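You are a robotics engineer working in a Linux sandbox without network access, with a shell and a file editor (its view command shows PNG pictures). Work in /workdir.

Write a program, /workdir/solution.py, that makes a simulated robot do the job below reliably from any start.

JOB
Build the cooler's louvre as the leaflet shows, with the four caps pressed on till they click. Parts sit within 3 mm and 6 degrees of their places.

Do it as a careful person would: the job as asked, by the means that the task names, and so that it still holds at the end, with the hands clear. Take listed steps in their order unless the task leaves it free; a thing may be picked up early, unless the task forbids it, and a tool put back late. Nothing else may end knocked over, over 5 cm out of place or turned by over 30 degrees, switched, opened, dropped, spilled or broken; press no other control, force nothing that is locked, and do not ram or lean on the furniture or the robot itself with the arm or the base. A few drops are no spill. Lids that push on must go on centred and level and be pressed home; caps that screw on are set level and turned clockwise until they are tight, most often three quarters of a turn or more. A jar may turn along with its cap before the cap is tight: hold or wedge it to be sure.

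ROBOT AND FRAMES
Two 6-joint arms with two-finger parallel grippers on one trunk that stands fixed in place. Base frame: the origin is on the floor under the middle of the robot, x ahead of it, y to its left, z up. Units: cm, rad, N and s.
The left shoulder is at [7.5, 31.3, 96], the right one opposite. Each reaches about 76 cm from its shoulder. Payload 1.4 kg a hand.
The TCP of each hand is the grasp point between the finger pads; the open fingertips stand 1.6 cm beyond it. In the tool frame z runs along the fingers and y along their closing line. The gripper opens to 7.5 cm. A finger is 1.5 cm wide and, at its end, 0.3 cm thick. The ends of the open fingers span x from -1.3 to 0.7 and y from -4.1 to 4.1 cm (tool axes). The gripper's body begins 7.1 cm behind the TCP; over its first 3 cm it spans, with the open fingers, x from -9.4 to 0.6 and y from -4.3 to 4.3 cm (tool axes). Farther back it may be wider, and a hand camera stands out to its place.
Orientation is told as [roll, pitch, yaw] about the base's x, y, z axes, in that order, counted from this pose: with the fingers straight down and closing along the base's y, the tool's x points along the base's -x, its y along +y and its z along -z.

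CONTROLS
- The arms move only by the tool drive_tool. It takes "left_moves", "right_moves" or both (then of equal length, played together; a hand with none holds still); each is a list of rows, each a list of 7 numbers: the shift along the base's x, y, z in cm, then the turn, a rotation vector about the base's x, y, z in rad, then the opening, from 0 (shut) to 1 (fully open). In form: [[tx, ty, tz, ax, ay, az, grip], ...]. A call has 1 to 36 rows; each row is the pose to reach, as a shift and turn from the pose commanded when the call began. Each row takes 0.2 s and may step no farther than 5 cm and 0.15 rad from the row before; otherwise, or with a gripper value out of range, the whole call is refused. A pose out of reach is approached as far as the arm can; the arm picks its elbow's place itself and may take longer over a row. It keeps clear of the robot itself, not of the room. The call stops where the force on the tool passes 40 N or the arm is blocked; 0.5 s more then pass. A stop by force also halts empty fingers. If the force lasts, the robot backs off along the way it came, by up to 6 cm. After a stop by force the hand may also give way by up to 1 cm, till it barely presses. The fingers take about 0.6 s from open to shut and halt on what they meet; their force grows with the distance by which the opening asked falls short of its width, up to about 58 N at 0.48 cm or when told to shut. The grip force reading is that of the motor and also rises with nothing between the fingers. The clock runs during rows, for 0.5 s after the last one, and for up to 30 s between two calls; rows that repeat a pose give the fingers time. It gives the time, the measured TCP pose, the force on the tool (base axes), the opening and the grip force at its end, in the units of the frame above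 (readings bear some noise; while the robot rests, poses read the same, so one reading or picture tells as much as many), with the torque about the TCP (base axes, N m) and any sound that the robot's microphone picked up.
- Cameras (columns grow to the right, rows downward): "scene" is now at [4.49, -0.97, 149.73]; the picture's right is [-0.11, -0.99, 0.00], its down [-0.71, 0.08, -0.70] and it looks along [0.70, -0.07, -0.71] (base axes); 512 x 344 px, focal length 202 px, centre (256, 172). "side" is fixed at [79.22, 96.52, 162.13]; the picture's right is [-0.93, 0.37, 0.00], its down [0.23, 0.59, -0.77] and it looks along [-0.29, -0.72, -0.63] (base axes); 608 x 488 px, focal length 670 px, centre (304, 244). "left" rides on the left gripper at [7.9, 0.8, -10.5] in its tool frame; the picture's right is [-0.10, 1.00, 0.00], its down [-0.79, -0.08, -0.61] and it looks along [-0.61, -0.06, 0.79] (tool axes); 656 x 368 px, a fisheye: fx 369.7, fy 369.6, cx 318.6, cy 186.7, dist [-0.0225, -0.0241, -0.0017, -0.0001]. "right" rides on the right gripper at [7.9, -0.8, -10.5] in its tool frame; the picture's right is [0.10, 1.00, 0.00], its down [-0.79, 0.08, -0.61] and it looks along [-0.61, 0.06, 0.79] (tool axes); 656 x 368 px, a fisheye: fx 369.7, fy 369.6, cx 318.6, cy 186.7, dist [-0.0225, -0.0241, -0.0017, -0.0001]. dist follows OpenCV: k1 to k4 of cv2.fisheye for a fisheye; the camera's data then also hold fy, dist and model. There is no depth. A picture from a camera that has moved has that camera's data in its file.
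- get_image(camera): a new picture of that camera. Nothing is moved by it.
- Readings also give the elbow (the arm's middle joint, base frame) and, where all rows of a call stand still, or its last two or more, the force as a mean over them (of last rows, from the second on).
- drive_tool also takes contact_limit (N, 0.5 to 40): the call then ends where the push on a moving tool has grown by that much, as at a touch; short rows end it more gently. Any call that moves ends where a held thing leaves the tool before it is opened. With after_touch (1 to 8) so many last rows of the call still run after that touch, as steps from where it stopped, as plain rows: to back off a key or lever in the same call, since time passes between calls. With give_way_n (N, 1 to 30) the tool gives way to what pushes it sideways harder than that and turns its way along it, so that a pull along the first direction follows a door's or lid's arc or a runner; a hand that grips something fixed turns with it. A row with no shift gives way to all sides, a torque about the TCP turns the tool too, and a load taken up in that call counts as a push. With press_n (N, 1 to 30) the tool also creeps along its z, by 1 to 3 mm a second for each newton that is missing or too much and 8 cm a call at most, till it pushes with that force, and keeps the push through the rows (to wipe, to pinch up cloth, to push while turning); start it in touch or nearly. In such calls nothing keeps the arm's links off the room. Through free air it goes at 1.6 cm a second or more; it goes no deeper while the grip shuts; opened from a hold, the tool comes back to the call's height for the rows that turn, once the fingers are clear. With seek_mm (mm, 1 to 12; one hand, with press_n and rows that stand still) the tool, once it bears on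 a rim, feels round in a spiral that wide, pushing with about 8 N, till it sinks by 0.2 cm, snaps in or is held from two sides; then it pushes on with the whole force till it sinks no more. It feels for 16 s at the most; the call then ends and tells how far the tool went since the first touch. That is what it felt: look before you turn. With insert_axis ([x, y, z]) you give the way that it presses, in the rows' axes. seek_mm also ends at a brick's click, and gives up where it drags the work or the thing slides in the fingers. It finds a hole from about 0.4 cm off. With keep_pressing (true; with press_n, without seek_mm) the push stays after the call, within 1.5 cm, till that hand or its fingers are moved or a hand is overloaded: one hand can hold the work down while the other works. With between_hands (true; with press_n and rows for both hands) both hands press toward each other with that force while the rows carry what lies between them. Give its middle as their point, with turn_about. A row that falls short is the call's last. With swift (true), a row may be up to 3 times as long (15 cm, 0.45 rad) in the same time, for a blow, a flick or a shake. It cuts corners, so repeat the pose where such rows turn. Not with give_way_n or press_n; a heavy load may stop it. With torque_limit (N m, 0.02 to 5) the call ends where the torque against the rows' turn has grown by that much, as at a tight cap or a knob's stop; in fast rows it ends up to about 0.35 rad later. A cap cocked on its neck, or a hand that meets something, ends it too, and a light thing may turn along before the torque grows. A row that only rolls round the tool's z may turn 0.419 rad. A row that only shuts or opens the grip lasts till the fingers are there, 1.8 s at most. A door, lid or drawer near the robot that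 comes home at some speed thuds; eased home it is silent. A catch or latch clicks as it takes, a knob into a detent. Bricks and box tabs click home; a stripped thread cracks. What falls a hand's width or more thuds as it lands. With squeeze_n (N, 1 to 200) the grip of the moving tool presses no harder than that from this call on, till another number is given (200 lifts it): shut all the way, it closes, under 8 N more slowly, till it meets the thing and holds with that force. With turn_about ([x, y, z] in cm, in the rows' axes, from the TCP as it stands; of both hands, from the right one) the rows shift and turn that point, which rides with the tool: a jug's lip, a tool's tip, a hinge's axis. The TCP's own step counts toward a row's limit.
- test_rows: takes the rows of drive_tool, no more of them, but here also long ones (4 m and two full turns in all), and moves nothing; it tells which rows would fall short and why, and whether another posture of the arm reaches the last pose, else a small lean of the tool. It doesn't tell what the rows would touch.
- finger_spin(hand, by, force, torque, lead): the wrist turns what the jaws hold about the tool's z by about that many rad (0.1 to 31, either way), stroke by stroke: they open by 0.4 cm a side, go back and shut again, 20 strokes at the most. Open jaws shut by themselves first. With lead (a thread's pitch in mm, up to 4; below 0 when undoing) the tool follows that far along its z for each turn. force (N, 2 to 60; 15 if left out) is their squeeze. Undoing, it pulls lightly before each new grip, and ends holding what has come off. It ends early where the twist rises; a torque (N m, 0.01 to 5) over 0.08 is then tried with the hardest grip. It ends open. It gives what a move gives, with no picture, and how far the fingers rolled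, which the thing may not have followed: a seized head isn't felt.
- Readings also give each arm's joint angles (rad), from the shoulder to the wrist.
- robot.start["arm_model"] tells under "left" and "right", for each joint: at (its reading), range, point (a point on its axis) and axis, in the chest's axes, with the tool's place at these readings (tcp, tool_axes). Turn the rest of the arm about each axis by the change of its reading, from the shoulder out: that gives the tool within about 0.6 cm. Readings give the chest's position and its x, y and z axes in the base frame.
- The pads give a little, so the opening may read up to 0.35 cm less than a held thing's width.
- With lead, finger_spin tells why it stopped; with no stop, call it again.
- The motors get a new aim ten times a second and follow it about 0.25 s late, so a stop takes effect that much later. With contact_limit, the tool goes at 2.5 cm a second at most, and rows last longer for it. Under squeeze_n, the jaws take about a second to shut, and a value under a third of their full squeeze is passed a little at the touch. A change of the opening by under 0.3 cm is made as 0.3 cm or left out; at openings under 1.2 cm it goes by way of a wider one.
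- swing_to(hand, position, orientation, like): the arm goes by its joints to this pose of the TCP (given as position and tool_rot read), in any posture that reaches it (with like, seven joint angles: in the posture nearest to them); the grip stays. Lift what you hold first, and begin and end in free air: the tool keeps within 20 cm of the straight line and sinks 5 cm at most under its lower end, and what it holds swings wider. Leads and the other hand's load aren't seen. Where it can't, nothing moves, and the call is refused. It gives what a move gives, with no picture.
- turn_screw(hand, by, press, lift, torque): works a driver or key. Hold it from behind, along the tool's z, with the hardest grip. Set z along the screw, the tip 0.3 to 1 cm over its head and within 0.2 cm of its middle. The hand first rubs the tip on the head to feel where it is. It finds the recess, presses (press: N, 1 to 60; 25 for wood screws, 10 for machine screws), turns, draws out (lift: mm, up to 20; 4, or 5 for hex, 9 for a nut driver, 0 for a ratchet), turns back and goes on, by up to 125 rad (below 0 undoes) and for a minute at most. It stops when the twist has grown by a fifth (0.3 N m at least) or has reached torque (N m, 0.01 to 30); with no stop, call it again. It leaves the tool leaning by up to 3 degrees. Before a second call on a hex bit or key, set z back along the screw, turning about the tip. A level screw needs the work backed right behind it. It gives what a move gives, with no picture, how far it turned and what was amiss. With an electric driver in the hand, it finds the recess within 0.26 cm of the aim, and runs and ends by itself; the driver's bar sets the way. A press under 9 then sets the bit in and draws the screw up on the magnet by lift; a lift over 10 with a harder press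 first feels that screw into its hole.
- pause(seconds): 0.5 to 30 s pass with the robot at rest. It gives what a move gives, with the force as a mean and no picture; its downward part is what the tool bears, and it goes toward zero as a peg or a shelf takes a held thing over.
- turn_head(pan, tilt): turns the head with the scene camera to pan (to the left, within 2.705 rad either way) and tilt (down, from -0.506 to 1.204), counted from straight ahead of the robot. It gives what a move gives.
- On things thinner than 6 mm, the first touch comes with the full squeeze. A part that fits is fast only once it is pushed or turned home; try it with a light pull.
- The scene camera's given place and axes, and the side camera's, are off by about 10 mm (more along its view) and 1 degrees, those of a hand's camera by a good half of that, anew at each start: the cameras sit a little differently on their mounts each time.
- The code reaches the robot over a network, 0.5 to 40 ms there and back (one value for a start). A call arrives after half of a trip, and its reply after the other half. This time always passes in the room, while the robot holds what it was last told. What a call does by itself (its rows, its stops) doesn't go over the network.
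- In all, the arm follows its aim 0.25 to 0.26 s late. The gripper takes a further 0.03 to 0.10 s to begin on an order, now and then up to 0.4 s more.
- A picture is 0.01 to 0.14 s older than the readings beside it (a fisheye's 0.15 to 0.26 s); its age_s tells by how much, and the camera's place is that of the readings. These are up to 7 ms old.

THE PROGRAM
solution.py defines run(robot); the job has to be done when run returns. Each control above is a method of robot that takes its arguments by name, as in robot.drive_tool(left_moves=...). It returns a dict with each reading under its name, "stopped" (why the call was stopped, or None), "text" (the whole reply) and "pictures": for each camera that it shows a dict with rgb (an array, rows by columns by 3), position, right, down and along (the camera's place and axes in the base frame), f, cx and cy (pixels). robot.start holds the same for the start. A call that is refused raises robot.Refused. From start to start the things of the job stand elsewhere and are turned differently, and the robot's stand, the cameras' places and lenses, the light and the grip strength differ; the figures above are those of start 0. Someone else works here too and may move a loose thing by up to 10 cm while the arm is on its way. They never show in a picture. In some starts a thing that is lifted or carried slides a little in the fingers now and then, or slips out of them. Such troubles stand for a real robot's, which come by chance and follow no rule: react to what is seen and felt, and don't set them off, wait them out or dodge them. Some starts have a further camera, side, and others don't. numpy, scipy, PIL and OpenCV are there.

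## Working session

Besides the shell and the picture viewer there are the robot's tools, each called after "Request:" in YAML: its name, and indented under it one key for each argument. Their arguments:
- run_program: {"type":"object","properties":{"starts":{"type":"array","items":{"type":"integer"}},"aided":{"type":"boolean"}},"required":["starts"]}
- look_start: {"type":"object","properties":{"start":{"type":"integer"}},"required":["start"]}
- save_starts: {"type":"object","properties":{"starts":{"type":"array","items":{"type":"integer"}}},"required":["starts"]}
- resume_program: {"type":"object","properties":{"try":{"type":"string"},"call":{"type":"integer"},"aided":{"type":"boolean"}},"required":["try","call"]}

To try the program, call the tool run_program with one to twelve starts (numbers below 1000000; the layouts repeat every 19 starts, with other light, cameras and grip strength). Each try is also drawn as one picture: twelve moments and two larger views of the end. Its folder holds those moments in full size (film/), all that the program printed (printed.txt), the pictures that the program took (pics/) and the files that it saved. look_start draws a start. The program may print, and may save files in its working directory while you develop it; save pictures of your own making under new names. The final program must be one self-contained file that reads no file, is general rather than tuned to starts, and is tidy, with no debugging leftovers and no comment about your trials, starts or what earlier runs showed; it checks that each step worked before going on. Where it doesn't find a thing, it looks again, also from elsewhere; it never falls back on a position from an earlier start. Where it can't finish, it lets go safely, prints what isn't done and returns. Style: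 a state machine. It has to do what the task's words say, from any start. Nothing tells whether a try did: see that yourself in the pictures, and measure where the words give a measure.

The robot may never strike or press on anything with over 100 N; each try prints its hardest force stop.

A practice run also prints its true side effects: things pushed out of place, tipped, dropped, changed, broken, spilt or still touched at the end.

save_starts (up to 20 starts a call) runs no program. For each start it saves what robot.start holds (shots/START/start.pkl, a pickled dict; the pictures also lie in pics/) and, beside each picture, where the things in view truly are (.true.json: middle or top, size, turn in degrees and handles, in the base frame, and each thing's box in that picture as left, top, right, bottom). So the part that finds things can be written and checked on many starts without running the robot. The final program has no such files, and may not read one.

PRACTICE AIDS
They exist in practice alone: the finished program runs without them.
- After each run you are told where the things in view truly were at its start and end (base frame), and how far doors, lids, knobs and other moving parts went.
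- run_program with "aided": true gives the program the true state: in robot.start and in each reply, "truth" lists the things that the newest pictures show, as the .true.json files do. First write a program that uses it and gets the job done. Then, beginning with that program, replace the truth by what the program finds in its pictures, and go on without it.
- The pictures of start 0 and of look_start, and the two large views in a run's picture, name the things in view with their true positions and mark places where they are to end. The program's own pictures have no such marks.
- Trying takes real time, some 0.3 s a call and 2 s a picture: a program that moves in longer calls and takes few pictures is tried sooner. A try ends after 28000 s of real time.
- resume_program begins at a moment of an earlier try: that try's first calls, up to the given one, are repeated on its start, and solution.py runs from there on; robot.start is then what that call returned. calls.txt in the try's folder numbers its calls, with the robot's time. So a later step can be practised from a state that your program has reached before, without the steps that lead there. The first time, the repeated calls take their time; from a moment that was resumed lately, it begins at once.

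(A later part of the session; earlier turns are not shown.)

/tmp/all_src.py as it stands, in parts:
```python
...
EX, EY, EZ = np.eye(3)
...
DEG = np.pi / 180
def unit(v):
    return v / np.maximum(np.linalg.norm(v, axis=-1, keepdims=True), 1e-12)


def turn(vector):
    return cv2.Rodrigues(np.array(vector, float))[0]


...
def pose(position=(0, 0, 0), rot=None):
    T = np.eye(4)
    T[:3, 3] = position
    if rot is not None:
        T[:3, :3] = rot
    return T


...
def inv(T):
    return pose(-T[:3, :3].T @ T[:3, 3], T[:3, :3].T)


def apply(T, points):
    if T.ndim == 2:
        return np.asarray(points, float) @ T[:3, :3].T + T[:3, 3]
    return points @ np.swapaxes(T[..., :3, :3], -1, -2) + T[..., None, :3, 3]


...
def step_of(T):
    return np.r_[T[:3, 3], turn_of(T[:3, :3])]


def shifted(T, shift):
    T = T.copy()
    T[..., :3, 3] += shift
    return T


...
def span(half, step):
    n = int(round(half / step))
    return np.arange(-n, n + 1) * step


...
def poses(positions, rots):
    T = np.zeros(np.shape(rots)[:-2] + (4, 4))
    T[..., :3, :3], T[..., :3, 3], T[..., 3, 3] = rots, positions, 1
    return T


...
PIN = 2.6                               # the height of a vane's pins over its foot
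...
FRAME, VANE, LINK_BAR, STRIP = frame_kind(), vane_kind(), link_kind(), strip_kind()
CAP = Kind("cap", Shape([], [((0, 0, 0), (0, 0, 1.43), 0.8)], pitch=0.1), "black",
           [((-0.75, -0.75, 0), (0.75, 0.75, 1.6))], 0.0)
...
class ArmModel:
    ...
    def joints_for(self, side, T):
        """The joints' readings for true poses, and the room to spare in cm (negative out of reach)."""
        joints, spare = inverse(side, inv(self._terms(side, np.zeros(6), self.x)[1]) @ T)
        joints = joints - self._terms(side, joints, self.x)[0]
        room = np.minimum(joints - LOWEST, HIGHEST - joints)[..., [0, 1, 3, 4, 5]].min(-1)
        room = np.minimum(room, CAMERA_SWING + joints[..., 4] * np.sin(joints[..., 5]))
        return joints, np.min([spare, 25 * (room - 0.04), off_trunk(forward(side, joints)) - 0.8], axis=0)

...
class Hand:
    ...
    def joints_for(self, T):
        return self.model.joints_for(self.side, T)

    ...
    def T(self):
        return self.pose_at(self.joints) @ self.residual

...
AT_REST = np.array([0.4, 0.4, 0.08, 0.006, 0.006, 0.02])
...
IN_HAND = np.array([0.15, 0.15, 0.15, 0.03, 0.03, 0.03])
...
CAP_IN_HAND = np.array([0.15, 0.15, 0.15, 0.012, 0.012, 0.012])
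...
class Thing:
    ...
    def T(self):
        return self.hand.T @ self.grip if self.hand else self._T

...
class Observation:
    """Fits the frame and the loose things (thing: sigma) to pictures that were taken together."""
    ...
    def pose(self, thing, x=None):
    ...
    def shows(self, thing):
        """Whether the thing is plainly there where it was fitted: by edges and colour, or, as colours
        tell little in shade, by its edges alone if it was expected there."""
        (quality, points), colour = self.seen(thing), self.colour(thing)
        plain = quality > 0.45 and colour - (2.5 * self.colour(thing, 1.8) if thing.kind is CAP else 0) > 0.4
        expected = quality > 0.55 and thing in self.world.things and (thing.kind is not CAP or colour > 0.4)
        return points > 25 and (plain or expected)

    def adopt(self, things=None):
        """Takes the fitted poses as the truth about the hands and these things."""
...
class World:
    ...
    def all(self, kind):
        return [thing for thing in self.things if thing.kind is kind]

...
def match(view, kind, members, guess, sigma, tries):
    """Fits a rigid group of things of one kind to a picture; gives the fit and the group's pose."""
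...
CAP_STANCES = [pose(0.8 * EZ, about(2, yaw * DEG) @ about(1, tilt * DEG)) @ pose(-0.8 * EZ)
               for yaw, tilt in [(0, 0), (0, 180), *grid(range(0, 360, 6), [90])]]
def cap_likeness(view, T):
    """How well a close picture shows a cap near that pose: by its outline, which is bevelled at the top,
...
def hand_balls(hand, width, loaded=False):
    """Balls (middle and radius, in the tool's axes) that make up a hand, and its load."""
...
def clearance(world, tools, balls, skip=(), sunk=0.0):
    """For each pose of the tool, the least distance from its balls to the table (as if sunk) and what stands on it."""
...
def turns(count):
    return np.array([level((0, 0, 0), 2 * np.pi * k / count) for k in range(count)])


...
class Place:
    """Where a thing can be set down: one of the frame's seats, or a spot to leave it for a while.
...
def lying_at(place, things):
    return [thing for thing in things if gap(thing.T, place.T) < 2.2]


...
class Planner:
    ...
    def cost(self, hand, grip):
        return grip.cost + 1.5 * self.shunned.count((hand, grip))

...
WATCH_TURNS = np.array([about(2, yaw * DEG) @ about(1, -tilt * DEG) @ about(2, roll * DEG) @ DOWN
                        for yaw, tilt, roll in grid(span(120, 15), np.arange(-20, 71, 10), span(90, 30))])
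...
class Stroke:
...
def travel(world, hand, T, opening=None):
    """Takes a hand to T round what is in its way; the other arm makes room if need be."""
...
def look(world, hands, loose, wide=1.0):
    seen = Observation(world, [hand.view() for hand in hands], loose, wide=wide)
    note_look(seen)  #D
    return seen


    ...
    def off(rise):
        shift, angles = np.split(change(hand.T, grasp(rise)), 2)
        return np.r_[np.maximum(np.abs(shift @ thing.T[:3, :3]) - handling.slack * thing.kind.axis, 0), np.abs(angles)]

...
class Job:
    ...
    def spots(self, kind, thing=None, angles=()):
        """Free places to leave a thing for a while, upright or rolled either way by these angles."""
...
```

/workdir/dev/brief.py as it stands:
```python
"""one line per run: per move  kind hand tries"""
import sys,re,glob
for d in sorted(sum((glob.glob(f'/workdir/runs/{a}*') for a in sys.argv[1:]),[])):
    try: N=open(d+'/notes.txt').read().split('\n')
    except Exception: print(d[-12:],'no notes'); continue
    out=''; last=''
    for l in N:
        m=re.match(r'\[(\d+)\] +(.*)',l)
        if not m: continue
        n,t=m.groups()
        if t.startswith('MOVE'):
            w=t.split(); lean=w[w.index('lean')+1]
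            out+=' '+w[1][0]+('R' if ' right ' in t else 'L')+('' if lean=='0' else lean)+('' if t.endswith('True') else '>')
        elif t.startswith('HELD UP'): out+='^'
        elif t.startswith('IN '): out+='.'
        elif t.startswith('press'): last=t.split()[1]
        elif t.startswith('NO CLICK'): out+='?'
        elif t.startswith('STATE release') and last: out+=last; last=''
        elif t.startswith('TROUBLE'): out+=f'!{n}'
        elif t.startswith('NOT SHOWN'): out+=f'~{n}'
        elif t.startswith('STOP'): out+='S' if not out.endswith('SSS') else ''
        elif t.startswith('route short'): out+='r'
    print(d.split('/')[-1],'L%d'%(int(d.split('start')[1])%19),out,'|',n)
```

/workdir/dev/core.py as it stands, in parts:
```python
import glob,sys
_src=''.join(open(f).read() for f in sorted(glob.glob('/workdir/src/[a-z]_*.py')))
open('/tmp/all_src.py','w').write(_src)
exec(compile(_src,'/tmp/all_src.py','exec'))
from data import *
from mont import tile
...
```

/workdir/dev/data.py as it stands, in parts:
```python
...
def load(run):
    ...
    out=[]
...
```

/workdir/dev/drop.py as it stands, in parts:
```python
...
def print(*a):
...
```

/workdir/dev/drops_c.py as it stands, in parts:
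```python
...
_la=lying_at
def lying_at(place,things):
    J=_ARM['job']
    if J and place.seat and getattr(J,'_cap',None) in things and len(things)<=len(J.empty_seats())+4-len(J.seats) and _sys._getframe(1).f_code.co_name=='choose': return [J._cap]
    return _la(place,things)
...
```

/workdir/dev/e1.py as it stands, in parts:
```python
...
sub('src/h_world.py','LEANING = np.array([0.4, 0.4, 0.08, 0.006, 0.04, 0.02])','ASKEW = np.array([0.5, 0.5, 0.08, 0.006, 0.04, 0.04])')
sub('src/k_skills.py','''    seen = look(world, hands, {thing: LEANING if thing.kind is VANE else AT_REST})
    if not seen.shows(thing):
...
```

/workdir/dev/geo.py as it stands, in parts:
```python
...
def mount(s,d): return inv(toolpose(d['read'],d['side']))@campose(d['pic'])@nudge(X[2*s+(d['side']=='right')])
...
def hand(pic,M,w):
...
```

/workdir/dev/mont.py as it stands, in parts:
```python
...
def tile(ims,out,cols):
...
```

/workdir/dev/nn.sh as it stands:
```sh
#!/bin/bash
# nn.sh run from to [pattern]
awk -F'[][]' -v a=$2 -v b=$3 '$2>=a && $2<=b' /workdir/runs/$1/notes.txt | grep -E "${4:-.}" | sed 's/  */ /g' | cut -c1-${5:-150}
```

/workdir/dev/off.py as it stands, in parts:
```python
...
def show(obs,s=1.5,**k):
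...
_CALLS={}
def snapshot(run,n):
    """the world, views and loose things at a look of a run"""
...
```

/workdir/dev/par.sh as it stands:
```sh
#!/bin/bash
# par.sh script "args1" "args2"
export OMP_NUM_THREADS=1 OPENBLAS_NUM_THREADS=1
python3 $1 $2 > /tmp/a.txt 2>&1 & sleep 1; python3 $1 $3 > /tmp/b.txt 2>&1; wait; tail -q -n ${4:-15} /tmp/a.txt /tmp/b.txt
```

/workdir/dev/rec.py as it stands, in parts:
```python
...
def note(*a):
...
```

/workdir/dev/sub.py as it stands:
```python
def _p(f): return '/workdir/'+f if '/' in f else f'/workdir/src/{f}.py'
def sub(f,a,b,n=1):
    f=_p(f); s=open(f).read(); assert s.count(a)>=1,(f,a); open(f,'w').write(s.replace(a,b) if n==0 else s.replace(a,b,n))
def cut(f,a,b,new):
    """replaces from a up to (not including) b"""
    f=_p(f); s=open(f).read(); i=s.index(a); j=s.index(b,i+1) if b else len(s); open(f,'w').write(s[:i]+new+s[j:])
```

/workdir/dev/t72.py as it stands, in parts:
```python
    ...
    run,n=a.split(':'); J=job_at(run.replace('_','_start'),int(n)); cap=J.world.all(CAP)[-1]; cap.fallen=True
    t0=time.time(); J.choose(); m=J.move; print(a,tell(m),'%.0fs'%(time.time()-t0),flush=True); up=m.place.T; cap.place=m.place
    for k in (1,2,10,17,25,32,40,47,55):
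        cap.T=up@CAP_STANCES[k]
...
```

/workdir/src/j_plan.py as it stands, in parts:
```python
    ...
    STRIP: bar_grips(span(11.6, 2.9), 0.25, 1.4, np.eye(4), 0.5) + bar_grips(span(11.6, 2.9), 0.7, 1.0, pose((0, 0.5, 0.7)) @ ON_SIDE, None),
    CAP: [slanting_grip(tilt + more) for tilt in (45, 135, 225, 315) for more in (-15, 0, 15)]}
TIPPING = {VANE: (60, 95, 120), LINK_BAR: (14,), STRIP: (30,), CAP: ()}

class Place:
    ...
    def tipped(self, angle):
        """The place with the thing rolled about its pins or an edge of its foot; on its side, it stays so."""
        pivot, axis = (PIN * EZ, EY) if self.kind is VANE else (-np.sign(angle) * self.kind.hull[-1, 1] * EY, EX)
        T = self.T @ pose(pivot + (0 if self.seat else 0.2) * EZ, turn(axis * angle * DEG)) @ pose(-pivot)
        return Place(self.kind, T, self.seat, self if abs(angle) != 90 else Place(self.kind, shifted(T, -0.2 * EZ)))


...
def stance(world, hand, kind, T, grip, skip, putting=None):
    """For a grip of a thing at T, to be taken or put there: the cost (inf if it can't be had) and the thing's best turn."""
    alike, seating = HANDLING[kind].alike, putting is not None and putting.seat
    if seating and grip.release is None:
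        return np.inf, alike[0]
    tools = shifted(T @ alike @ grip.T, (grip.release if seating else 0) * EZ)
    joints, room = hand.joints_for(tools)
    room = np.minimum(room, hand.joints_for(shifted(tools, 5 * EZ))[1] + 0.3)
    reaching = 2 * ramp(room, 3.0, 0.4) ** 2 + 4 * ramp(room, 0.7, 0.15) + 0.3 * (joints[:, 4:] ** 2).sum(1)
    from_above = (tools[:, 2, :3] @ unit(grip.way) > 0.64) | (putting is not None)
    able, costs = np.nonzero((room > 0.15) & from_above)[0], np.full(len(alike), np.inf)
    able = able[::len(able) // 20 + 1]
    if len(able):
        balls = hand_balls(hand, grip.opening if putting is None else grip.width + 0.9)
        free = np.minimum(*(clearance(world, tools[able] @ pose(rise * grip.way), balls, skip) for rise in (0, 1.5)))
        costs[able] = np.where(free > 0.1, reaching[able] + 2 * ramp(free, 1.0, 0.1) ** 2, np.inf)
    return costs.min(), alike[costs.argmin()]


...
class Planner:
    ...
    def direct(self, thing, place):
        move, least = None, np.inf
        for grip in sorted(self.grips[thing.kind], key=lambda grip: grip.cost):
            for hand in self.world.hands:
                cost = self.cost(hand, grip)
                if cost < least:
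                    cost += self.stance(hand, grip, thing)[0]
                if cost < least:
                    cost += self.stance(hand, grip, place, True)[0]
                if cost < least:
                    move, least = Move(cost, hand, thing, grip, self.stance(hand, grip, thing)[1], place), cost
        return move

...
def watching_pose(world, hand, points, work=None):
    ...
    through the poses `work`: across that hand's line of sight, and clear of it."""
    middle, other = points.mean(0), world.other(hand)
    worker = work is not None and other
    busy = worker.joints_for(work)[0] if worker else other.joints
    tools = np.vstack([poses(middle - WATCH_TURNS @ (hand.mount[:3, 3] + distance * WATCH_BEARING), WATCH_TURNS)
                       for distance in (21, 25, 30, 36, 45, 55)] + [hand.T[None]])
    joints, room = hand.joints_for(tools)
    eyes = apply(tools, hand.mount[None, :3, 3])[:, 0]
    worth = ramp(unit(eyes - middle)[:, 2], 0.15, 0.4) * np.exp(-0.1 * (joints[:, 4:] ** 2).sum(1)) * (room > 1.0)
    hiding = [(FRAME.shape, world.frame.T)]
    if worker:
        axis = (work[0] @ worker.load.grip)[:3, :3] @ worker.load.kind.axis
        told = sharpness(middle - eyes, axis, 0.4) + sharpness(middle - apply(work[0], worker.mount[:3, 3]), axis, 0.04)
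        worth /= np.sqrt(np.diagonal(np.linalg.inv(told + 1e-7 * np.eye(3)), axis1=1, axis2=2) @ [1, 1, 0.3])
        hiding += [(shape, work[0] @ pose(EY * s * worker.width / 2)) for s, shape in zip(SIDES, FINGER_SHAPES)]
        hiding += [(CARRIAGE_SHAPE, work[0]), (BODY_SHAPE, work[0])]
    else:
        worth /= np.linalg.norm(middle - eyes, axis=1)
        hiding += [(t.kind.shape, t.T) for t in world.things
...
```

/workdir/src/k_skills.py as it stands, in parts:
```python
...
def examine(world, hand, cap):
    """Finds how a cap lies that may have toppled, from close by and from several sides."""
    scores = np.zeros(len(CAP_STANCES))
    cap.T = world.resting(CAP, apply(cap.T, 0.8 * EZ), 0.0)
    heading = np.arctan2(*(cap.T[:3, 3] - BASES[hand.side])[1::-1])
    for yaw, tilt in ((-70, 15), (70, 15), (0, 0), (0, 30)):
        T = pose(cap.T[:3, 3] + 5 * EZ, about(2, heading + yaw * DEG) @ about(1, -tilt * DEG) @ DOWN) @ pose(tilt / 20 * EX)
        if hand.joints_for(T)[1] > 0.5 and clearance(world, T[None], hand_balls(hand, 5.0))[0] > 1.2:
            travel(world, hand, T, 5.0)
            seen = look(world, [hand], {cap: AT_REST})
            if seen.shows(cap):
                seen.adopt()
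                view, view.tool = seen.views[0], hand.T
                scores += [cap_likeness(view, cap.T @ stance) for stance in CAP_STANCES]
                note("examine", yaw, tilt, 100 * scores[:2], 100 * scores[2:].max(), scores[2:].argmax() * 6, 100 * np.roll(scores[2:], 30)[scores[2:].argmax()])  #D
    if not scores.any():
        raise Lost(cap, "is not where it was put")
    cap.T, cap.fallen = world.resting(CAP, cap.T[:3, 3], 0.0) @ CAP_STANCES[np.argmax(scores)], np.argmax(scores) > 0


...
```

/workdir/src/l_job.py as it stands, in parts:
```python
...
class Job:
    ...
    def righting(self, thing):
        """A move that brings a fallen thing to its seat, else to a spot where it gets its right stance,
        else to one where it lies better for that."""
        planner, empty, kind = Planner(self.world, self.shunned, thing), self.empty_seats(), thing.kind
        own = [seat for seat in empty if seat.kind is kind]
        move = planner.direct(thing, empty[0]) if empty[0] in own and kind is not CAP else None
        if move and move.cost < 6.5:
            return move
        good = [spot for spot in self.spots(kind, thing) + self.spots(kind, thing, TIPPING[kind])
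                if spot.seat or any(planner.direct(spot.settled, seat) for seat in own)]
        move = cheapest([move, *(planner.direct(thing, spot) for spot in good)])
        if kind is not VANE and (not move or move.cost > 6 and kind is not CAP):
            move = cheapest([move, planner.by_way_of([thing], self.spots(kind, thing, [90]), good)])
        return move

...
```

```bash
cd /workdir/dev; cat > /tmp/e.py <<'EOF'
from sub import *
cut('k_skills','''    heading = np.arctan2(*(cap.T''','''    if not scores.any():''','''    tools = poses(cap.T[:3, 3] - WATCH_TURNS @ [-0.5, 0, 6.0], WATCH_TURNS)
    joints, room = hand.joints_for(tools)
    tools = tools[(room > 1.0) & (np.abs(joints[:, 4:]) < [0.6, 1.6]).all(1)]
    tools = tools[clearance(world, tools, hand_balls(hand, 5.0)) > 2.0]
    lines = unit(apply(tools, hand.mount[None, :3, 3])[:, 0] - cap.T[:3, 3])
    for n in {np.argmax(lines @ (side + EZ)) for side in turns(5)[:len(tools), :3, 0]}:
        travel(world, hand, tools[n], 5.0)
        seen = look(world, [hand], {cap: AT_REST})
        if seen.shows(cap):
            seen.adopt()
            seen.views[0].tool = hand.T
            scores += [cap_likeness(seen.views[0], cap.T @ stance) for stance in CAP_STANCES]
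            note("examine", lines[n], 100 * scores[:2], 100 * scores[2:].max(), scores[2:].argmax() * 6, 100 * np.roll(scores[2:], 30)[scores[2:].argmax()])  #D
''')
sub('k_skills','cap.T @ stance) for stance in','cap.T @ turned) for turned in')
cut('j_plan','''        """The place with the thing rolled''','''def lying_at(''','''        """The place with the thing rolled about its pins or an edge of its foot; on the table, it drops on the nearest side."""
        def rolled(angle):
            return self.T @ pose(pivot, turn(axis * angle * DEG)) @ pose(-pivot)

        pivot, axis = (PIN * EZ, EY) if self.kind is VANE else (-np.sign(angle) * self.kind.hull[-1, 1] * EY, EX)
        if self.seat:
            return Place(self.kind, rolled(angle), True, self)
        rise = self.T[2, 3] + 0.2 - apply(rolled(angle), self.kind.hull)[:, 2].min()
        settled = self if abs(angle) < 45 else Place(self.kind, rolled(np.sign(angle) * 90))
        return Place(self.kind, shifted(rolled(angle), rise * EZ), False, settled)


''')
sub('j_plan','STRIP: (30,), CAP: ()}','STRIP: (30,), CAP: (20,)}')
sub('j_plan','for more in (-15, 0, 15)]','for more in span(15, 7.5)]')
sub('j_plan','''    able, costs = np.nonzero((room > 0.15) & from_above)[0],''','''    body_up = tools[:, 2, 0] < 0.55
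    able, costs = np.nonzero((room > 0.15) & from_above & body_up)[0],''')
sub('j_plan','''.sum(1)) * (room > 1.0)
''','''.sum(1))
    worth *= (room > 1.0) & (np.abs(joints[:, 0]) < 1.35)
''')
sub('l_job','self.spots(kind, thing, [90])','self.spots(kind, thing, [90, 110])')
EOF
python3 - < /tmp/e.py; sed -i 's/for k in (1,2,10,17,25,32,40,47,55)/for k in (1,2,10,25,40,47)/' t72.py; (timeout 500 ./par.sh t72.py 037_192:561 037_194:590 20; pkill -f t72.py; true) >/dev/null 2>&1; cat /tmp/a.txt /tmp/b.txt
```

```text
037_192:561 left cost 0.6 grip 20 fingers [ 0.3 -0.1 -0.9] to [42. -4. 75.] z [ 0.  -0.3  0.9] False 11s
   1 [ 0.   0.3 -0.9] left cost 7.7 grip -135 fingers [ 0.1 -0.4 -0.9] to [44.  5. 76.] z [ 0.   0.9 -0.3] False 22s
   1 [0. 1. 0.] left cost 3.8 grip -45 fingers [ 0.  -0.7 -0.7] to [44.  8. 75.] z [0.  0.3 0.9] False 9s
   2 [ 1. -0.  0.] right cost 8.0 grip 135 fingers [ 0.7  0.  -0.7] to [42.  1. 76.] z [ 0.   0.9 -0.3] False 21s
   2 [0. 1. 0.] left cost 3.7 grip -45 fingers [ 0.  -0.7 -0.7] to [44.  8. 75.] z [0.  0.3 0.9] False 9s
   10 [0.7 0.7 0.3] left cost 2.9 grip -53 fingers [-0.3 -0.3 -0.9] to [44. 12. 75.] z [0.  0.3 0.9] False 10s
   25 [-0.7  0.6  0.2] left cost 1.8 grip -45 fingers [ 0.4 -0.3 -0.9] to [44.  8. 75.] z [0.  0.3 0.9] False 10s
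   40 [-0.7 -0.7 -0.3] left cost 8.7 grip 128 fingers [-0.3 -0.3 -0.9] to [42. -1. 76.] z [ 0.  -0.9 -0.3] False 21s
   40 [ 0. -1.  0.] right cost 3.7 grip -45 fingers [-0.   0.7 -0.7] to [42. -4. 75.] z [ 0.  -0.3  0.9] False 9s
   47 [-0.  -0.9 -0.3] left cost 7.8 grip 135 fingers [-0.  -0.4 -0.9] to [42. -1. 76.] z [ 0.  -0.9 -0.3] False 18s
   47 [ 0. -1.  0.] right cost 3.7 grip -45 fingers [-0.   0.7 -0.7] to [42. -4. 75.] z [ 0.  -0.3  0.9] False 8s
037_194:590 right cost 1.3 grip 40 fingers [ 0.6  0.1 -0.8] to [38. 12. 76.] z [0.  0.3 0.9] False 10s
   1 [ 0.  -0.3 -0.9] right cost 7.7 grip -135 fingers [ 0.1  0.4 -0.9] to [36. -5. 77.] z [ 0.  -0.9 -0.3] False 22s
   1 [ 0. -1.  0.] right cost 3.8 grip -45 fingers [-0.   0.7 -0.7] to [ 35. -12.  76.] z [ 0.  -0.3  0.9] False 8s
   2 [1. 0. 0.] left cost 7.9 grip 135 fingers [ 0.7 -0.  -0.7] to [38. 11. 77.] z [ 0.  -0.9 -0.3] False 21s
   2 [ 0. -1.  0.] right cost 3.5 grip -45 fingers [-0.   0.7 -0.7] to [ 35. -12.  76.] z [ 0.  -0.3  0.9] False 9s
   10 [ 0.7  0.7 -0.3] right cost 7.5 grip 135 fingers [ 0.3  0.4 -0.9] to [36. -3. 77.] z [ 0.   0.9 -0.3] False 22s
   10 [0. 1. 0.] left cost 3.6 grip -45 fingers [ 0.  -0.7 -0.7] to [36.  4. 76.] z [0.  0.3 0.9] False 8s
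   25 [-0.7  0.6 -0.2] right cost 9.2 grip 120 fingers [-0.1  0.3 -0.9] to [ 35. -11.  77.] z [ 0.   0.9 -0.3] False 19s
   25 [0. 1. 0.] left cost 3.5 grip -45 fingers [ 0.  -0.7 -0.7] to [36.  4. 76.] z [0.  0.3 0.9] False 8s
   40 [-0.7 -0.7  0.3] right cost 1.8 grip -45 fingers [ 0.3  0.4 -0.9] to [ 35. -12.  76.] z [ 0.  -0.3  0.9] False 9s
   47 [-0.  -0.9  0.3] left cost 1.9 grip 45 fingers [ 0.1  0.4 -0.9] to [ 35. -12.  76.] z [ 0.  -0.3  0.9] False 10s
```

```bash
cd /workdir/dev; cat > /tmp/e.py <<'EOF'
from sub import *
sub('j_plan','''                cost = self.cost(hand, grip)
''','''                cost = self.cost(hand, grip) + (place.settled is not place)
''')
EOF
python3 - < /tmp/e.py; sed -i 's/up=m.place.T/up=m.place.settled.T/' t72.py; (timeout 500 ./par.sh t72.py 037_192:561 037_194:590 20; pkill -f t72.py; true) >/dev/null 2>&1; cat /tmp/a.txt /tmp/b.txt | cut -c1-100; for r in 024 025 027 028 029 031; do python3 brief.py $r | grep " L1 "; done
```

```text
037_192:561 left cost 1.1 grip 20 fingers [ 0.3 -0.1 -0.9] to [44.  8. 75.] z [0. 0. 1.] False 11s
   1 [ 0.  0. -1.] left cost 10.9 grip -135 fingers [ 0.6 -0.4 -0.7] to [44.  5. 76.] z [ 0.   0.9 -
   1 [0. 1. 0.] left cost 4.8 grip -45 fingers [ 0.  -0.7 -0.7] to [44.  8. 75.] z [0.  0.3 0.9] Fal
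   2 [1. 0. 0.] left cost 11.1 grip 135 fingers [ 0.7  0.  -0.7] to [42. -1. 76.] z [ 0.  -0.9 -0.3]
   2 [ 0. -1.  0.] right cost 4.7 grip -45 fingers [-0.   0.7 -0.7] to [42. -4. 75.] z [ 0.  -0.3  0
   10 [0.7 0.7 0. ] left cost 5.0 grip 60 fingers [-0.3 -0.4 -0.9] to [42. -4. 75.] z [ 0.  -0.3  0.
   25 [-0.7  0.7  0. ] left cost 4.1 grip -45 fingers [ 0.5 -0.5 -0.7] to [44.  8. 75.] z [0.  0.3 0
   40 [-0.7 -0.7  0. ] right cost 4.2 grip -45 fingers [ 0.5  0.5 -0.7] to [42. -4. 75.] z [ 0.  -0.
   47 [-0. -1.  0.] right cost 4.4 grip -45 fingers [ 0.   0.7 -0.7] to [42. -4. 75.] z [ 0.  -0.3  
037_194:590 right cost 1.6 grip 40 fingers [ 0.6  0.1 -0.8] to [35. -8. 75.] z [0. 0. 1.] False 9s
   1 [ 0.  0. -1.] left cost 10.7 grip -135 fingers [ 0.5 -0.5 -0.7] to [36.  5. 77.] z [ 0.   0.9 -
   1 [0. 1. 0.] left cost 4.7 grip -45 fingers [ 0.  -0.7 -0.7] to [36.  4. 76.] z [0.  0.3 0.9] Fal
   2 [1. 0. 0.] right cost 11.3 grip 128 fingers [ 0.6  0.  -0.8] to [36. -3. 77.] z [ 0.   0.9 -0.3
   2 [0. 1. 0.] left cost 4.6 grip -45 fingers [ 0.  -0.7 -0.7] to [36.  4. 76.] z [0.  0.3 0.9] Fal
   10 [0.7 0.7 0. ] right cost 10.8 grip 135 fingers [ 0.5  0.5 -0.7] to [36. -3. 77.] z [ 0.   0.9 
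   10 [0. 1. 0.] left cost 4.6 grip -45 fingers [ 0.  -0.7 -0.7] to [36.  4. 76.] z [0.  0.3 0.9] Fa
   25 [-0.7  0.7  0. ] left cost 4.1 grip -45 fingers [ 0.5 -0.5 -0.7] to [36.  4. 76.] z [0.  0.3 0
   40 [-0.7 -0.7  0. ] right cost 4.1 grip -45 fingers [ 0.5  0.5 -0.7] to [ 35. -12.  76.] z [ 0.  
   47 [-0. -1.  0.] right cost 4.6 grip -45 fingers [ 0.   0.7 -0.7] to [ 35. -12.  76.] z [ 0.  -0.
024_start115 L1  kR>. kR>. vL. vL. vL. vL. vL. vL. vL^. vL. lL. kR-35. kR-35^. cL.15 cR.25 cR.20 cR.15 | 698
027_start153 L1  kR>. vL. vL. vL. vL. vL. vL. vL. vL. lL. kR-35^. kR. cL.20 cR.25 cR.20 cR.5 | 559
031_start172 L1  kR>. vL. vL. vL. vL. vL. vL. vL. vL. lL. kR-35. kR. cL.15 cR.15 cR.15 cR.15 | 635
```

```bash
cd /workdir/dev; python3 mont.py 2 0.6 ../runs/037_start191/look0467.jpg ../runs/037_start191/look0471.jpg; ./nn.sh 037_start191 455 472 "look" 170
```

```text
[459] look r:F0.70/310 L0.60/1201 t0.55/379 l:F0.79/700 L0.68/1283 t0.63/343 c0.84 x [-0.09 -0.08 -0.13 0.07 0.08 -0.03 0.12 -0.19 -0.34]
[463] look r:F0.78/173 L0.29/1019 t0.59/375 l:F0.78/700 L0.73/1286 t0.47/345 c0.83 x [-0.03 0.15 -0.01 0.04 -0.04 0.13 -0.06 0.02 0.02]
[467] look r:F0.83/186 L0.35/1090 t0.58/376 l:F0.79/700 L0.73/1296 t0.41/345 c0.81 x [-0.02 -0. -0.03 -0.01 -0.01 -0.01 0. 0.01 0.02]
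[471] look r:F0.84/146 L0.29/955 t0.54/373 l:F0.77/677 L0.71/1279 t0.40/344 c0.84 x [ 0.01 0.03 -0.05 0.03 -0.03 -0.03 -0.01 -0. -0. ]
```

View /tmp/m.png

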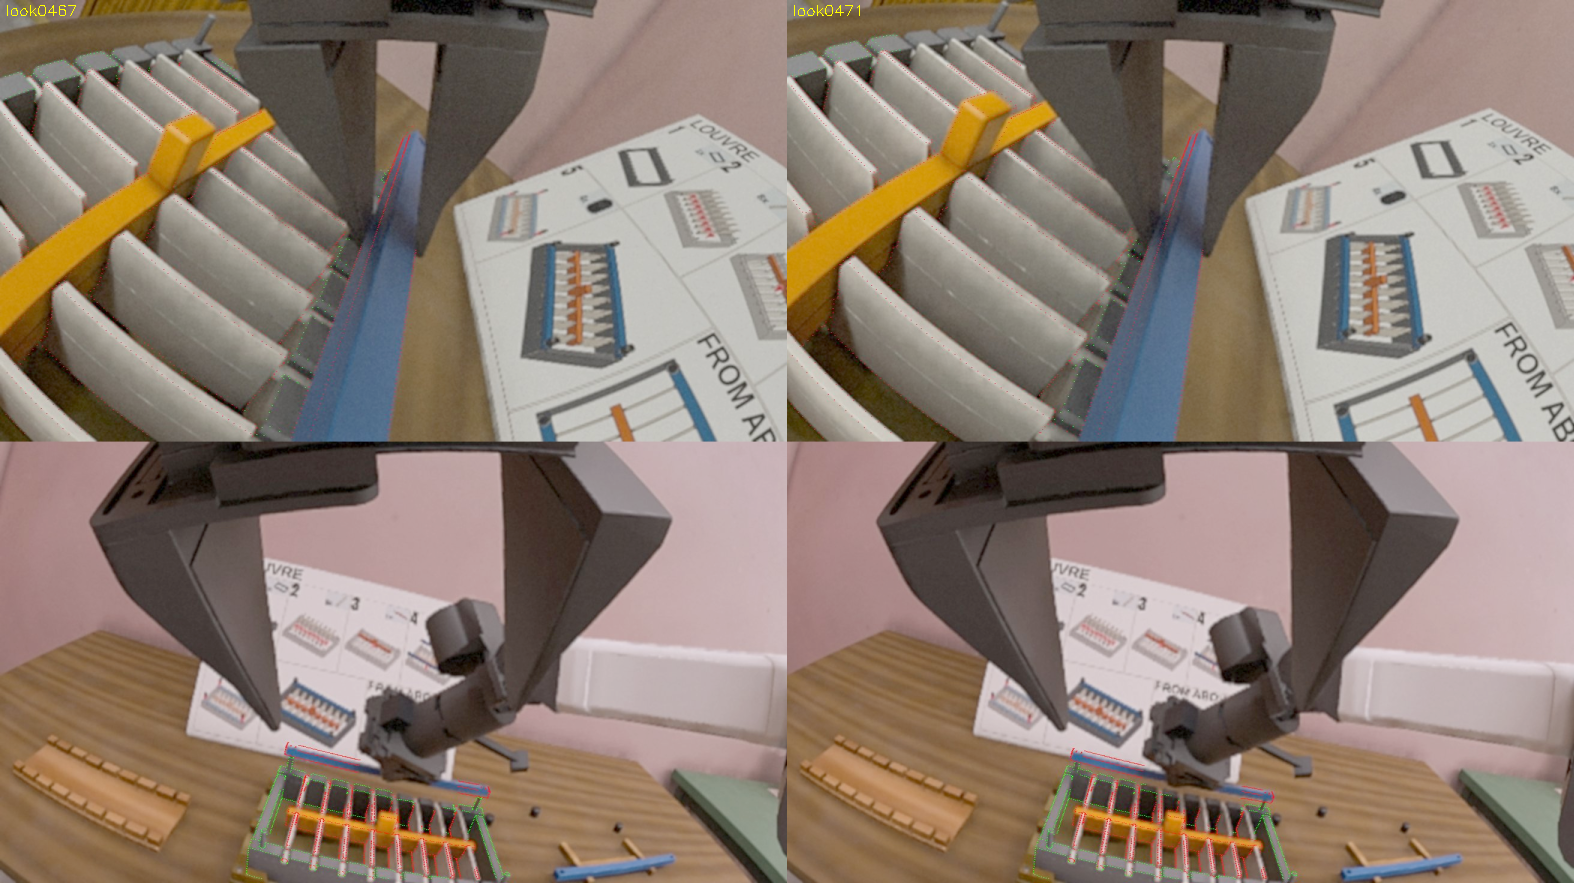

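```bash
cd /workdir/dev; ./nn.sh 037_start191 446 459 "look|take|down|shut" 170; cat > t74.py <<'EOF'
from off import *
run=sys.argv[1].replace('_','_start'); ims=[]
for n in map(int,sys.argv[2:]):
    W,V,loose=snapshot(run,n); t=list(loose)[0]
    for scale in (1,4):
        o=Observation(W,V,{t:IN_HAND*scale},wide=scale**.3)
        print(n,scale,[f'F{o.seen(W.frame,[v])[0]:.2f} V{np.mean([o.seen(k,[v])[0] for k in W.all(VANE)]):.2f} t{o.seen(t,[v])[0]:.2f}' for v in V],o.x.round(2),[round(p,2) for p,x in o.tries])
    ims+=show(o,s=2.2)
tile(ims,'/tmp/m.png',1)
EOF
python3 t74.py 037_191 459
```

```text
[446] look l:F0.80/598 L0.50/1082 t0.80/268 r:F0.73/700 L0.59/1077 t0.74/251 c0.62 x [ 0.01 -0.1 0.01 0. -0.01 0. -0.05 -0.14 -0.1 ]
[446] STATE take
[448] look r:F0.72/163 L0.51/878 t0.92/460 c1.00 x [-0.07 -0.12 -0.04 0.02 0.12 -0.01]
[448] take right keeper strip [ 0.91 0.33 -2.8 -0. 0. -0.01]
[451] look r:F0.69/30 L0.50/640 t0.89/494 c1.00 x [-0.02 -0.07 0.03 -0.05 -0.03 -0. ]
[451] take right keeper strip [-0.01 -0.13 -0.1 0. -0.01 -0. ]
[452] down [ 0.03 0.03 -0.01 -0. -0. -0. ] [-2.8 0. 2.2]
[453] shut 1.62 27.10 [-0.3 -0.02 -0.04 0.01 0.01 -0. ]
[459] look r:F0.70/310 L0.60/1201 t0.55/379 l:F0.79/700 L0.68/1283 t0.63/343 c0.84 x [-0.09 -0.08 -0.13 0.07 0.08 -0.03 0.12 -0.19 -0.34]
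459 1 ['F0.70 V0.63 t0.55', 'F0.79 V0.73 t0.63'] [-0.09 -0.08 -0.13 -0.   -0.01 -0.    0.07  0.08 -0.03 -0.01 -0.01  0.01  0.12 -0.19 -0.34 -0.   -0.01  0.01] [np.float64(0.73), np.float64(0.81), np.float64(0.81), np.float64(0.74), np.float64(0.81), np.float64(0.73), np.float64(0.72)]
459 4 ['F0.73 V0.61 t0.80', 'F0.79 V0.73 t0.96'] [-0.11 -0.02 -0.1  -0.   -0.01 -0.    0.13  0.04 -0.01 -0.01 -0.01  0.01  0.06 -0.35 -0.46  0.31 -0.    0.01] [np.float64(1.06), np.float64(0.85)]
```

View /tmp/m.png

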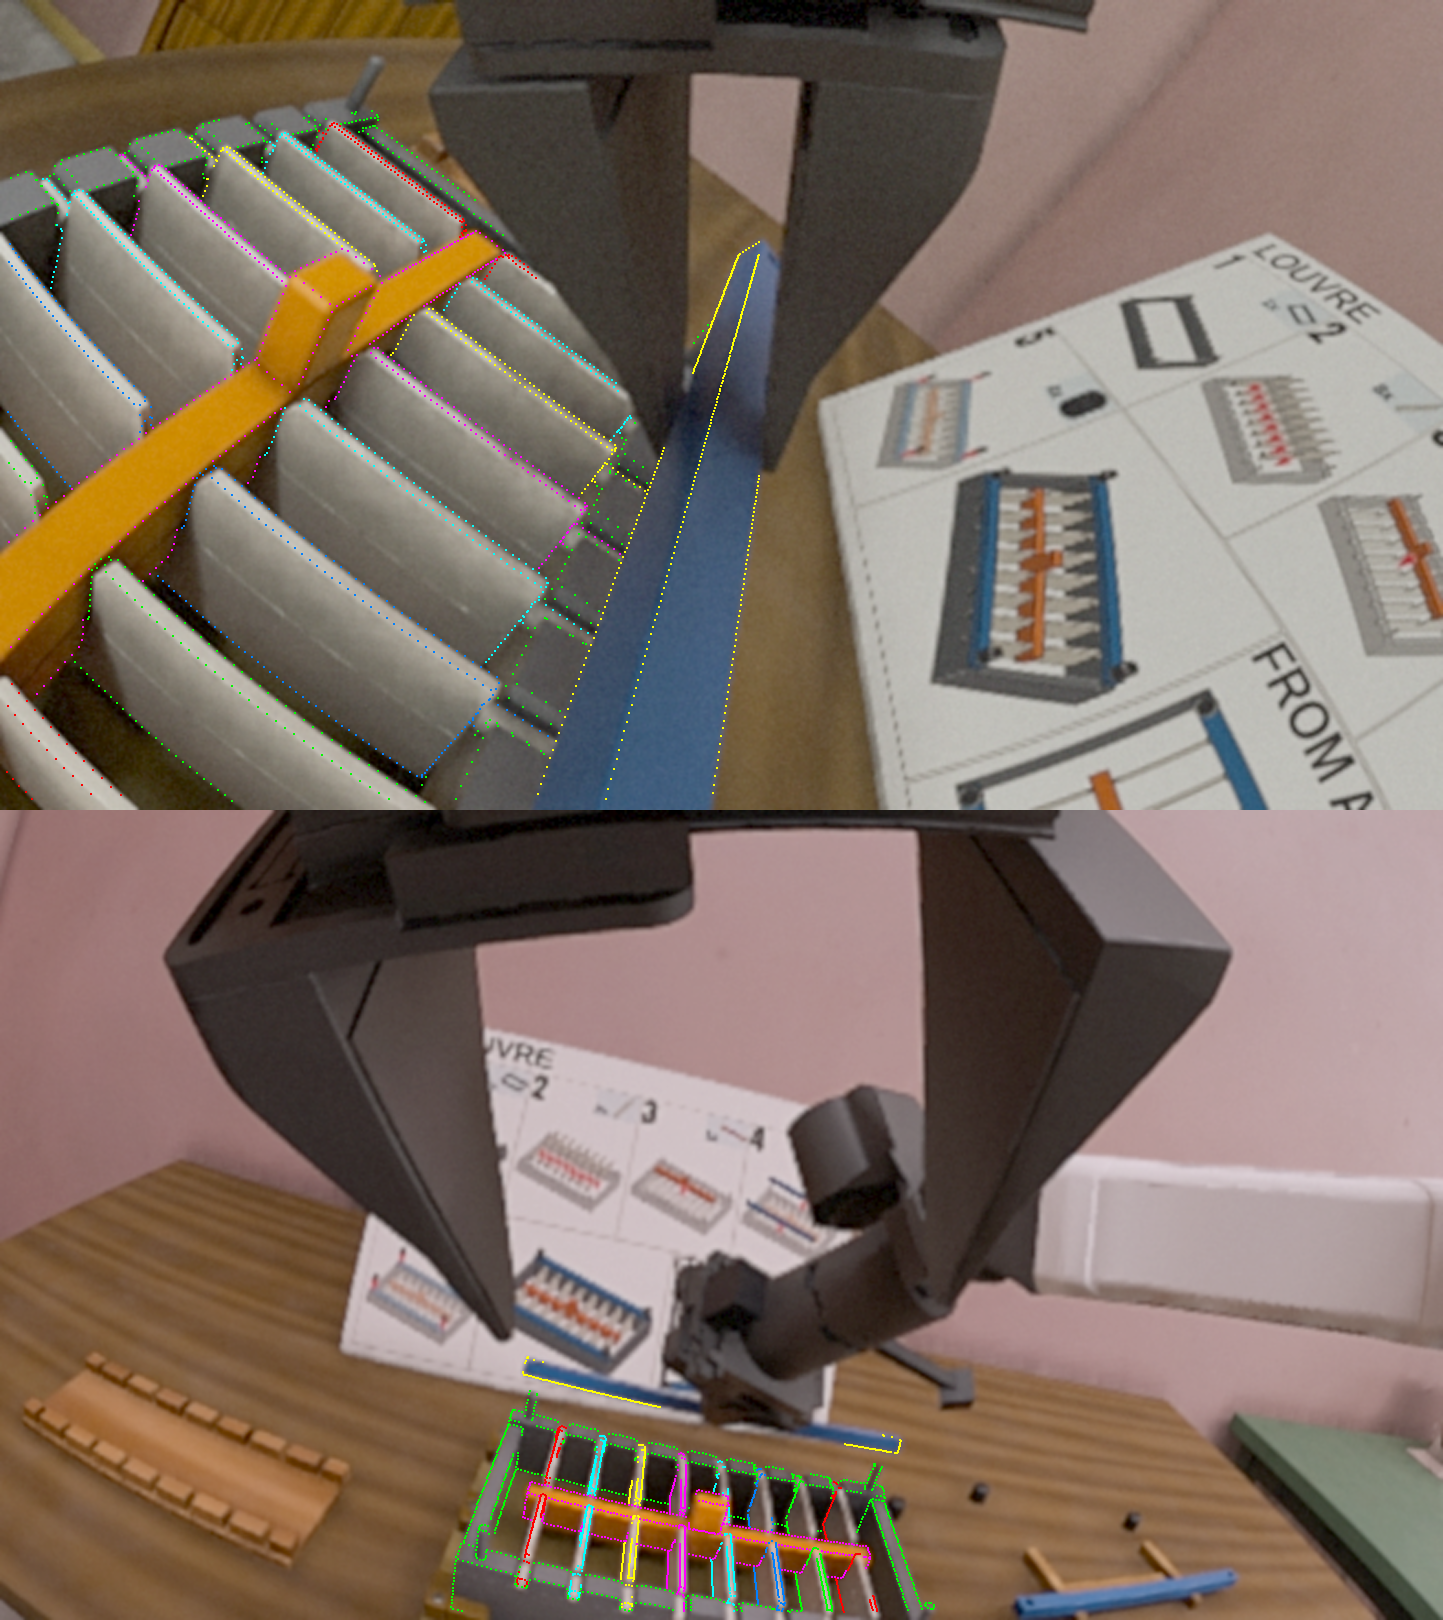

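```bash
cd /workdir/dev; cat > t75.py <<'EOF'
from off import *
import re,collections,off
Q=collections.defaultdict(list); todo=[]
for d in sorted(sum((glob.glob(f'/workdir/runs/{a}_*') for a in sys.argv[1:]),[])):
    run=d.split('/')[-1]; S=pickle.load(open(d+'/snaps.pkl','rb')); last=-99
    for l in open(d+'/notes.txt'):
        m=re.match(r'\[(\d+)\] +look (.*)',l)
        if not m: continue
        n=int(m[1]); s=S[n]
        if len(s['loose'])!=1 or not s['things'][s['loose'][0][0]][2]: continue
        k=s['things'][s['loose'][0][0]][0]; q=np.array(re.findall(r' t([\d.]+)/(\d+)',l),float); q=q[:,0]@q[:,1]/max(q[:,1].sum(),1); Q[k].append(q)
        if q<0.7 and n-last>25 and not (k=='cap' and run[-3:] in ('192','194')): todo.append((run,n,k)); last=n
for k in Q: print(k,len(Q[k]),np.percentile(Q[k],[1,5,15,50]).round(2))
for run,n,k in todo:
    if run not in off._CALLS: off._CALLS.clear()
    W,V,loose=snapshot(run,n); t=list(loose)[0]
    a=Observation(W,V,{t:CAP_IN_HAND if k=='cap' else IN_HAND}); b=Observation(W,V,{t:IN_HAND*4},wide=4**.3)
    print(run[:3],run[9:],n,k[0],'%.2f %.2f'%(a.seen(t)[0],b.seen(t)[0]),step_of(inv(a.pose(t))@b.pose(t)).round(2) if b.seen(t)[0]>a.seen(t)[0]+.03 else '',flush=True)
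EOF
timeout 570 ./par.sh t75.py "029 031" "037 027" 40
```

```text
(no output)
```

```bash
sleep 200; pkill -f t75.py; cat /tmp/a.txt /tmp/b.txt | wc -l; cat /tmp/a.txt /tmp/b.txt | grep '\['
```

```text
142
vane 456 [0.6  0.68 0.75 0.84]
link bar 63 [0.74 0.77 0.78 0.83]
keeper strip 168 [0.82 0.84 0.85 0.9 ]
cap 258 [0.55 0.58 0.63 0.71]
029 166 336 c 0.68 0.80 [ 0.03 -0.01  0.03 -0.02 -0.06 -0.  ]
029 166 437 c 0.67 0.80 [-0.02 -0.01  0.07 -0.05 -0.09  0.  ]
029 167 343 c 0.67 0.72 [ 0.04  0.03 -0.   -0.03 -0.06 -0.01]
029 167 380 c 0.67 0.82 [-0.01  0.01  0.04 -0.   -0.06 -0.  ]
029 167 431 c 0.64 0.70 [ 0.02 -0.    0.07 -0.05 -0.12  0.  ]
029 167 459 c 0.65 0.75 [ 0.    0.03  0.04 -0.02 -0.1   0.  ]
029 168 126 v 0.62 0.67 [-0.12  0.02 -0.1  -0.01 -0.01  0.02]
029 168 395 c 0.63 0.79 [ 0.02  0.05  0.    0.02 -0.08 -0.01]
029 168 468 c 0.70 0.85 [-0.02 -0.01  0.06  0.03 -0.11  0.  ]
029 169 580 c 0.67 0.80 [ 0.04 -0.02 -0.    0.02 -0.13 -0.  ]
029 169 614 c 0.66 0.78 [ 0.03 -0.02 -0.03 -0.04 -0.08 -0.  ]
029 169 641 c 0.68 0.84 [ 0.    0.    0.06 -0.01 -0.1   0.  ]
029 169 671 c 0.65 0.76 [ 0.05 -0.01 -0.04  0.    0.01  0.  ]
029 170 290 v 0.63 0.73 [ 0.07  0.25 -0.17  0.03 -0.2  -0.07]
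029 175 202 v 0.51 0.90 [ 0.06 -0.14 -0.56 -0.09  0.   -0.01]
029 175 430 c 0.63 0.66 [ 0.   -0.01  0.08 -0.01 -0.15  0.  ]
029 175 487 c 0.63 0.70 [ 0.02  0.01  0.06 -0.06 -0.06  0.  ]
029 182 477 c 0.65 0.77 [-0.01  0.03 -0.01  0.03 -0.04 -0.  ]
029 182 523 c 0.69 0.78 [ 0.    0.   -0.01 -0.01  0.06 -0.  ]
029 183 522 c 0.55 0.60 [ 0.2   0.   -0.14  0.01  0.08 -0.  ]
031 171 487 c 0.69 0.75 [ 0.02  0.04 -0.    0.02 -0.04 -0.  ]
031 171 555 c 0.55 0.66 [ 0.02 -0.01  0.09 -0.04 -0.23  0.  ]
031 171 600 c 0.61 0.72 [ 0.04  0.01  0.02  0.   -0.04  0.  ]
031 172 493 c 0.69 0.78 [ 0.05  0.02  0.05  0.08 -0.16 -0.  ]
031 177 195 v 0.66 0.70 [ 0.02 -0.    0.   -0.   -0.01 -0.  ]
031 177 248 v 0.69 0.77 [-0.01 -0.06  0.03 -0.01  0.01 -0.  ]
031 177 289 v 0.42 0.84 [-0.   -0.07 -1.75 -0.03  0.03  0.  ]
031 177 564 c 0.63 0.73 [ 0.02  0.03  0.06  0.03 -0.12 -0.  ]
031 178 79 c 0.69 0.73 [ 0.04  0.01  0.09 -0.09 -0.13  0.  ]
031 178 180 v 0.69 0.75 [-0.04  0.07 -0.26  0.04  0.03  0.  ]
031 178 211 v 0.68 0.71 [ 0.56 -0.02  0.16 -0.02 -0.21  0.01]
031 178 257 v 0.64 0.70 [-0.02 -0.06  0.05  0.    0.01 -0.  ]
031 179 517 c 0.58 0.68 [-0.02 -0.   -0.07  0.02  0.1   0.  ]
031 181 100 c 0.69 0.94 [-0.03 -0.03 -0.01  0.01  0.02  0.  ]
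031 181 206 v 0.55 0.85 [ 1.37  0.57 -1.21 -0.02 -0.04 -0.01]
031 181 234 v 0.60 0.65 [ 0.2  -0.05  0.15  0.02 -0.06 -0.01]
031 181 462 c 0.63 0.69 [ 0.   -0.01  0.09 -0.09 -0.07 -0.  ]
031 181 501 c 0.64 0.80 [ 0.05 -0.02  0.04 -0.   -0.07  0.  ]
031 189 275 v 0.62 0.65 [ 0.39  0.04  0.14  0.01 -0.07 -0.03]
031 189 516 c 0.64 0.79 [ 0.    0.07  0.02 -0.02 -0.06 -0.01]
keeper strip 238 [0.47 0.52 0.71 0.89]
vane 546 [0.64 0.69 0.74 0.83]
link bar 65 [0.74 0.76 0.79 0.83]
cap 851 [0.43 0.5  0.54 0.63]
027 152 268 v 0.72 0.77 [ 0.33 -0.03  0.08 -0.02 -0.11  0.01]
027 152 431 c 0.66 0.69 [ 0.03  0.01  0.1   0.17 -0.06  0.  ]
027 153 103 k 0.68 0.85 [ 0.23 -0.44  0.43 -0.03  0.02 -0.01]
027 153 447 c 0.65 0.82 [ 0.02  0.04  0.07  0.07 -0.11  0.  ]
027 153 485 c 0.60 0.73 [ 0.11  0.07  0.09 -0.02 -0.16 -0.  ]
027 153 525 c 0.68 0.79 [ 0.04  0.01  0.04  0.04 -0.09  0.  ]
027 156 43 c 0.69 0.74 [ 0.04  0.05 -0.05 -0.   -0.02 -0.  ]
027 157 306 c 0.77 0.80 [-0.02  0.    0.08 -0.02 -0.11 -0.  ]
027 158 486 c 0.69 0.82 [ 0.05 -0.08  0.09  0.01 -0.12  0.  ]
027 158 573 c 0.63 0.69 [ 0.01  0.02  0.07 -0.02 -0.13  0.  ]
027 158 604 c 0.69 0.79 [ 0.02  0.    0.06  0.   -0.1   0.  ]
027 159 267 v 0.73 0.77 [ 0.05  0.   -0.02 -0.   -0.01 -0.  ]
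027 159 490 c 0.71 0.85 [-0.01 -0.03 -0.05 -0.01 -0.08 -0.01]
027 159 546 c 0.64 0.79 [ 0.   -0.04  0.09  0.03 -0.1  -0.  ]
027 159 588 c 0.67 0.71 [ 0.03 -0.01  0.07 -0.06 -0.12  0.  ]
027 159 620 c 0.67 0.71 [-0.03  0.01  0.07 -0.02 -0.1   0.  ]
027 160 413 c 0.64 0.75 [ 0.06  0.03  0.05 -0.02 -0.11 -0.01]
027 160 460 c 0.65 0.77 [-0.01 -0.02  0.07  0.01 -0.08  0.  ]
027 160 486 c 0.59 0.67 [-0.03  0.01 -0.04  0.02  0.07  0.  ]
027 89 91 c 0.64 0.79 [ 0.    0.08 -0.02  0.02  0.01  0.  ]
027 89 175 v 0.72 0.77 [-0.01 -0.04  0.04 -0.    0.01 -0.  ]
027 89 683 c 0.69 0.82 [ 0.04  0.    0.07  0.01 -0.19 -0.  ]
027 89 713 c 0.54 0.58 [ 0.01 -0.11  0.04 -0.05 -0.02  0.  ]
037 163 463 k 0.59 0.87 [ 0.08  0.05  0.35 -0.35  0.01 -0.  ]
037 163 698 c 0.65 0.72 [-0.   -0.01 -0.02 -0.01  0.02  0.  ]
037 163 732 c 0.69 0.84 [ 0.02  0.03  0.01  0.01 -0.11  0.  ]
037 163 760 c 0.64 0.70 [ 0.02  0.02  0.02  0.02 -0.06  0.  ]
037 178 635 c 0.61 0.71 [ 0.22 -0.02  0.02  0.06 -0.17 -0.  ]
037 178 677 c 0.47 0.63 [ 0.43 -0.17  0.38  0.19 -0.1   0.  ]
037 178 711 c 0.70 0.76 [-0.    0.    0.03  0.   -0.1  -0.01]
037 178 745 c 0.70 0.85 [-0.01 -0.02 -0.   -0.02 -0.1   0.  ]
037 190 520 k 0.66 0.97 [ 0.6  -0.24 -0.42  0.39 -0.01  0.03]
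037 190 670 c 0.61 0.79 [ 0.03  0.01  0.06  0.02 -0.12 -0.  ]
037 190 719 c 0.65 0.82 [ 0.12  0.01  0.02  0.01 -0.19 -0.  ]
037 190 768 c 0.65 0.71 [-0.04  0.05 -0.02  0.02  0.05 -0.  ]
037 191 459 k 0.59 0.84 [-0.03  0.11 -0.14  0.31  0.   -0.  ]
037 191 486 k 0.49 0.60 [-0.02  0.11  0.46 -0.28  0.01  0.  ]
```

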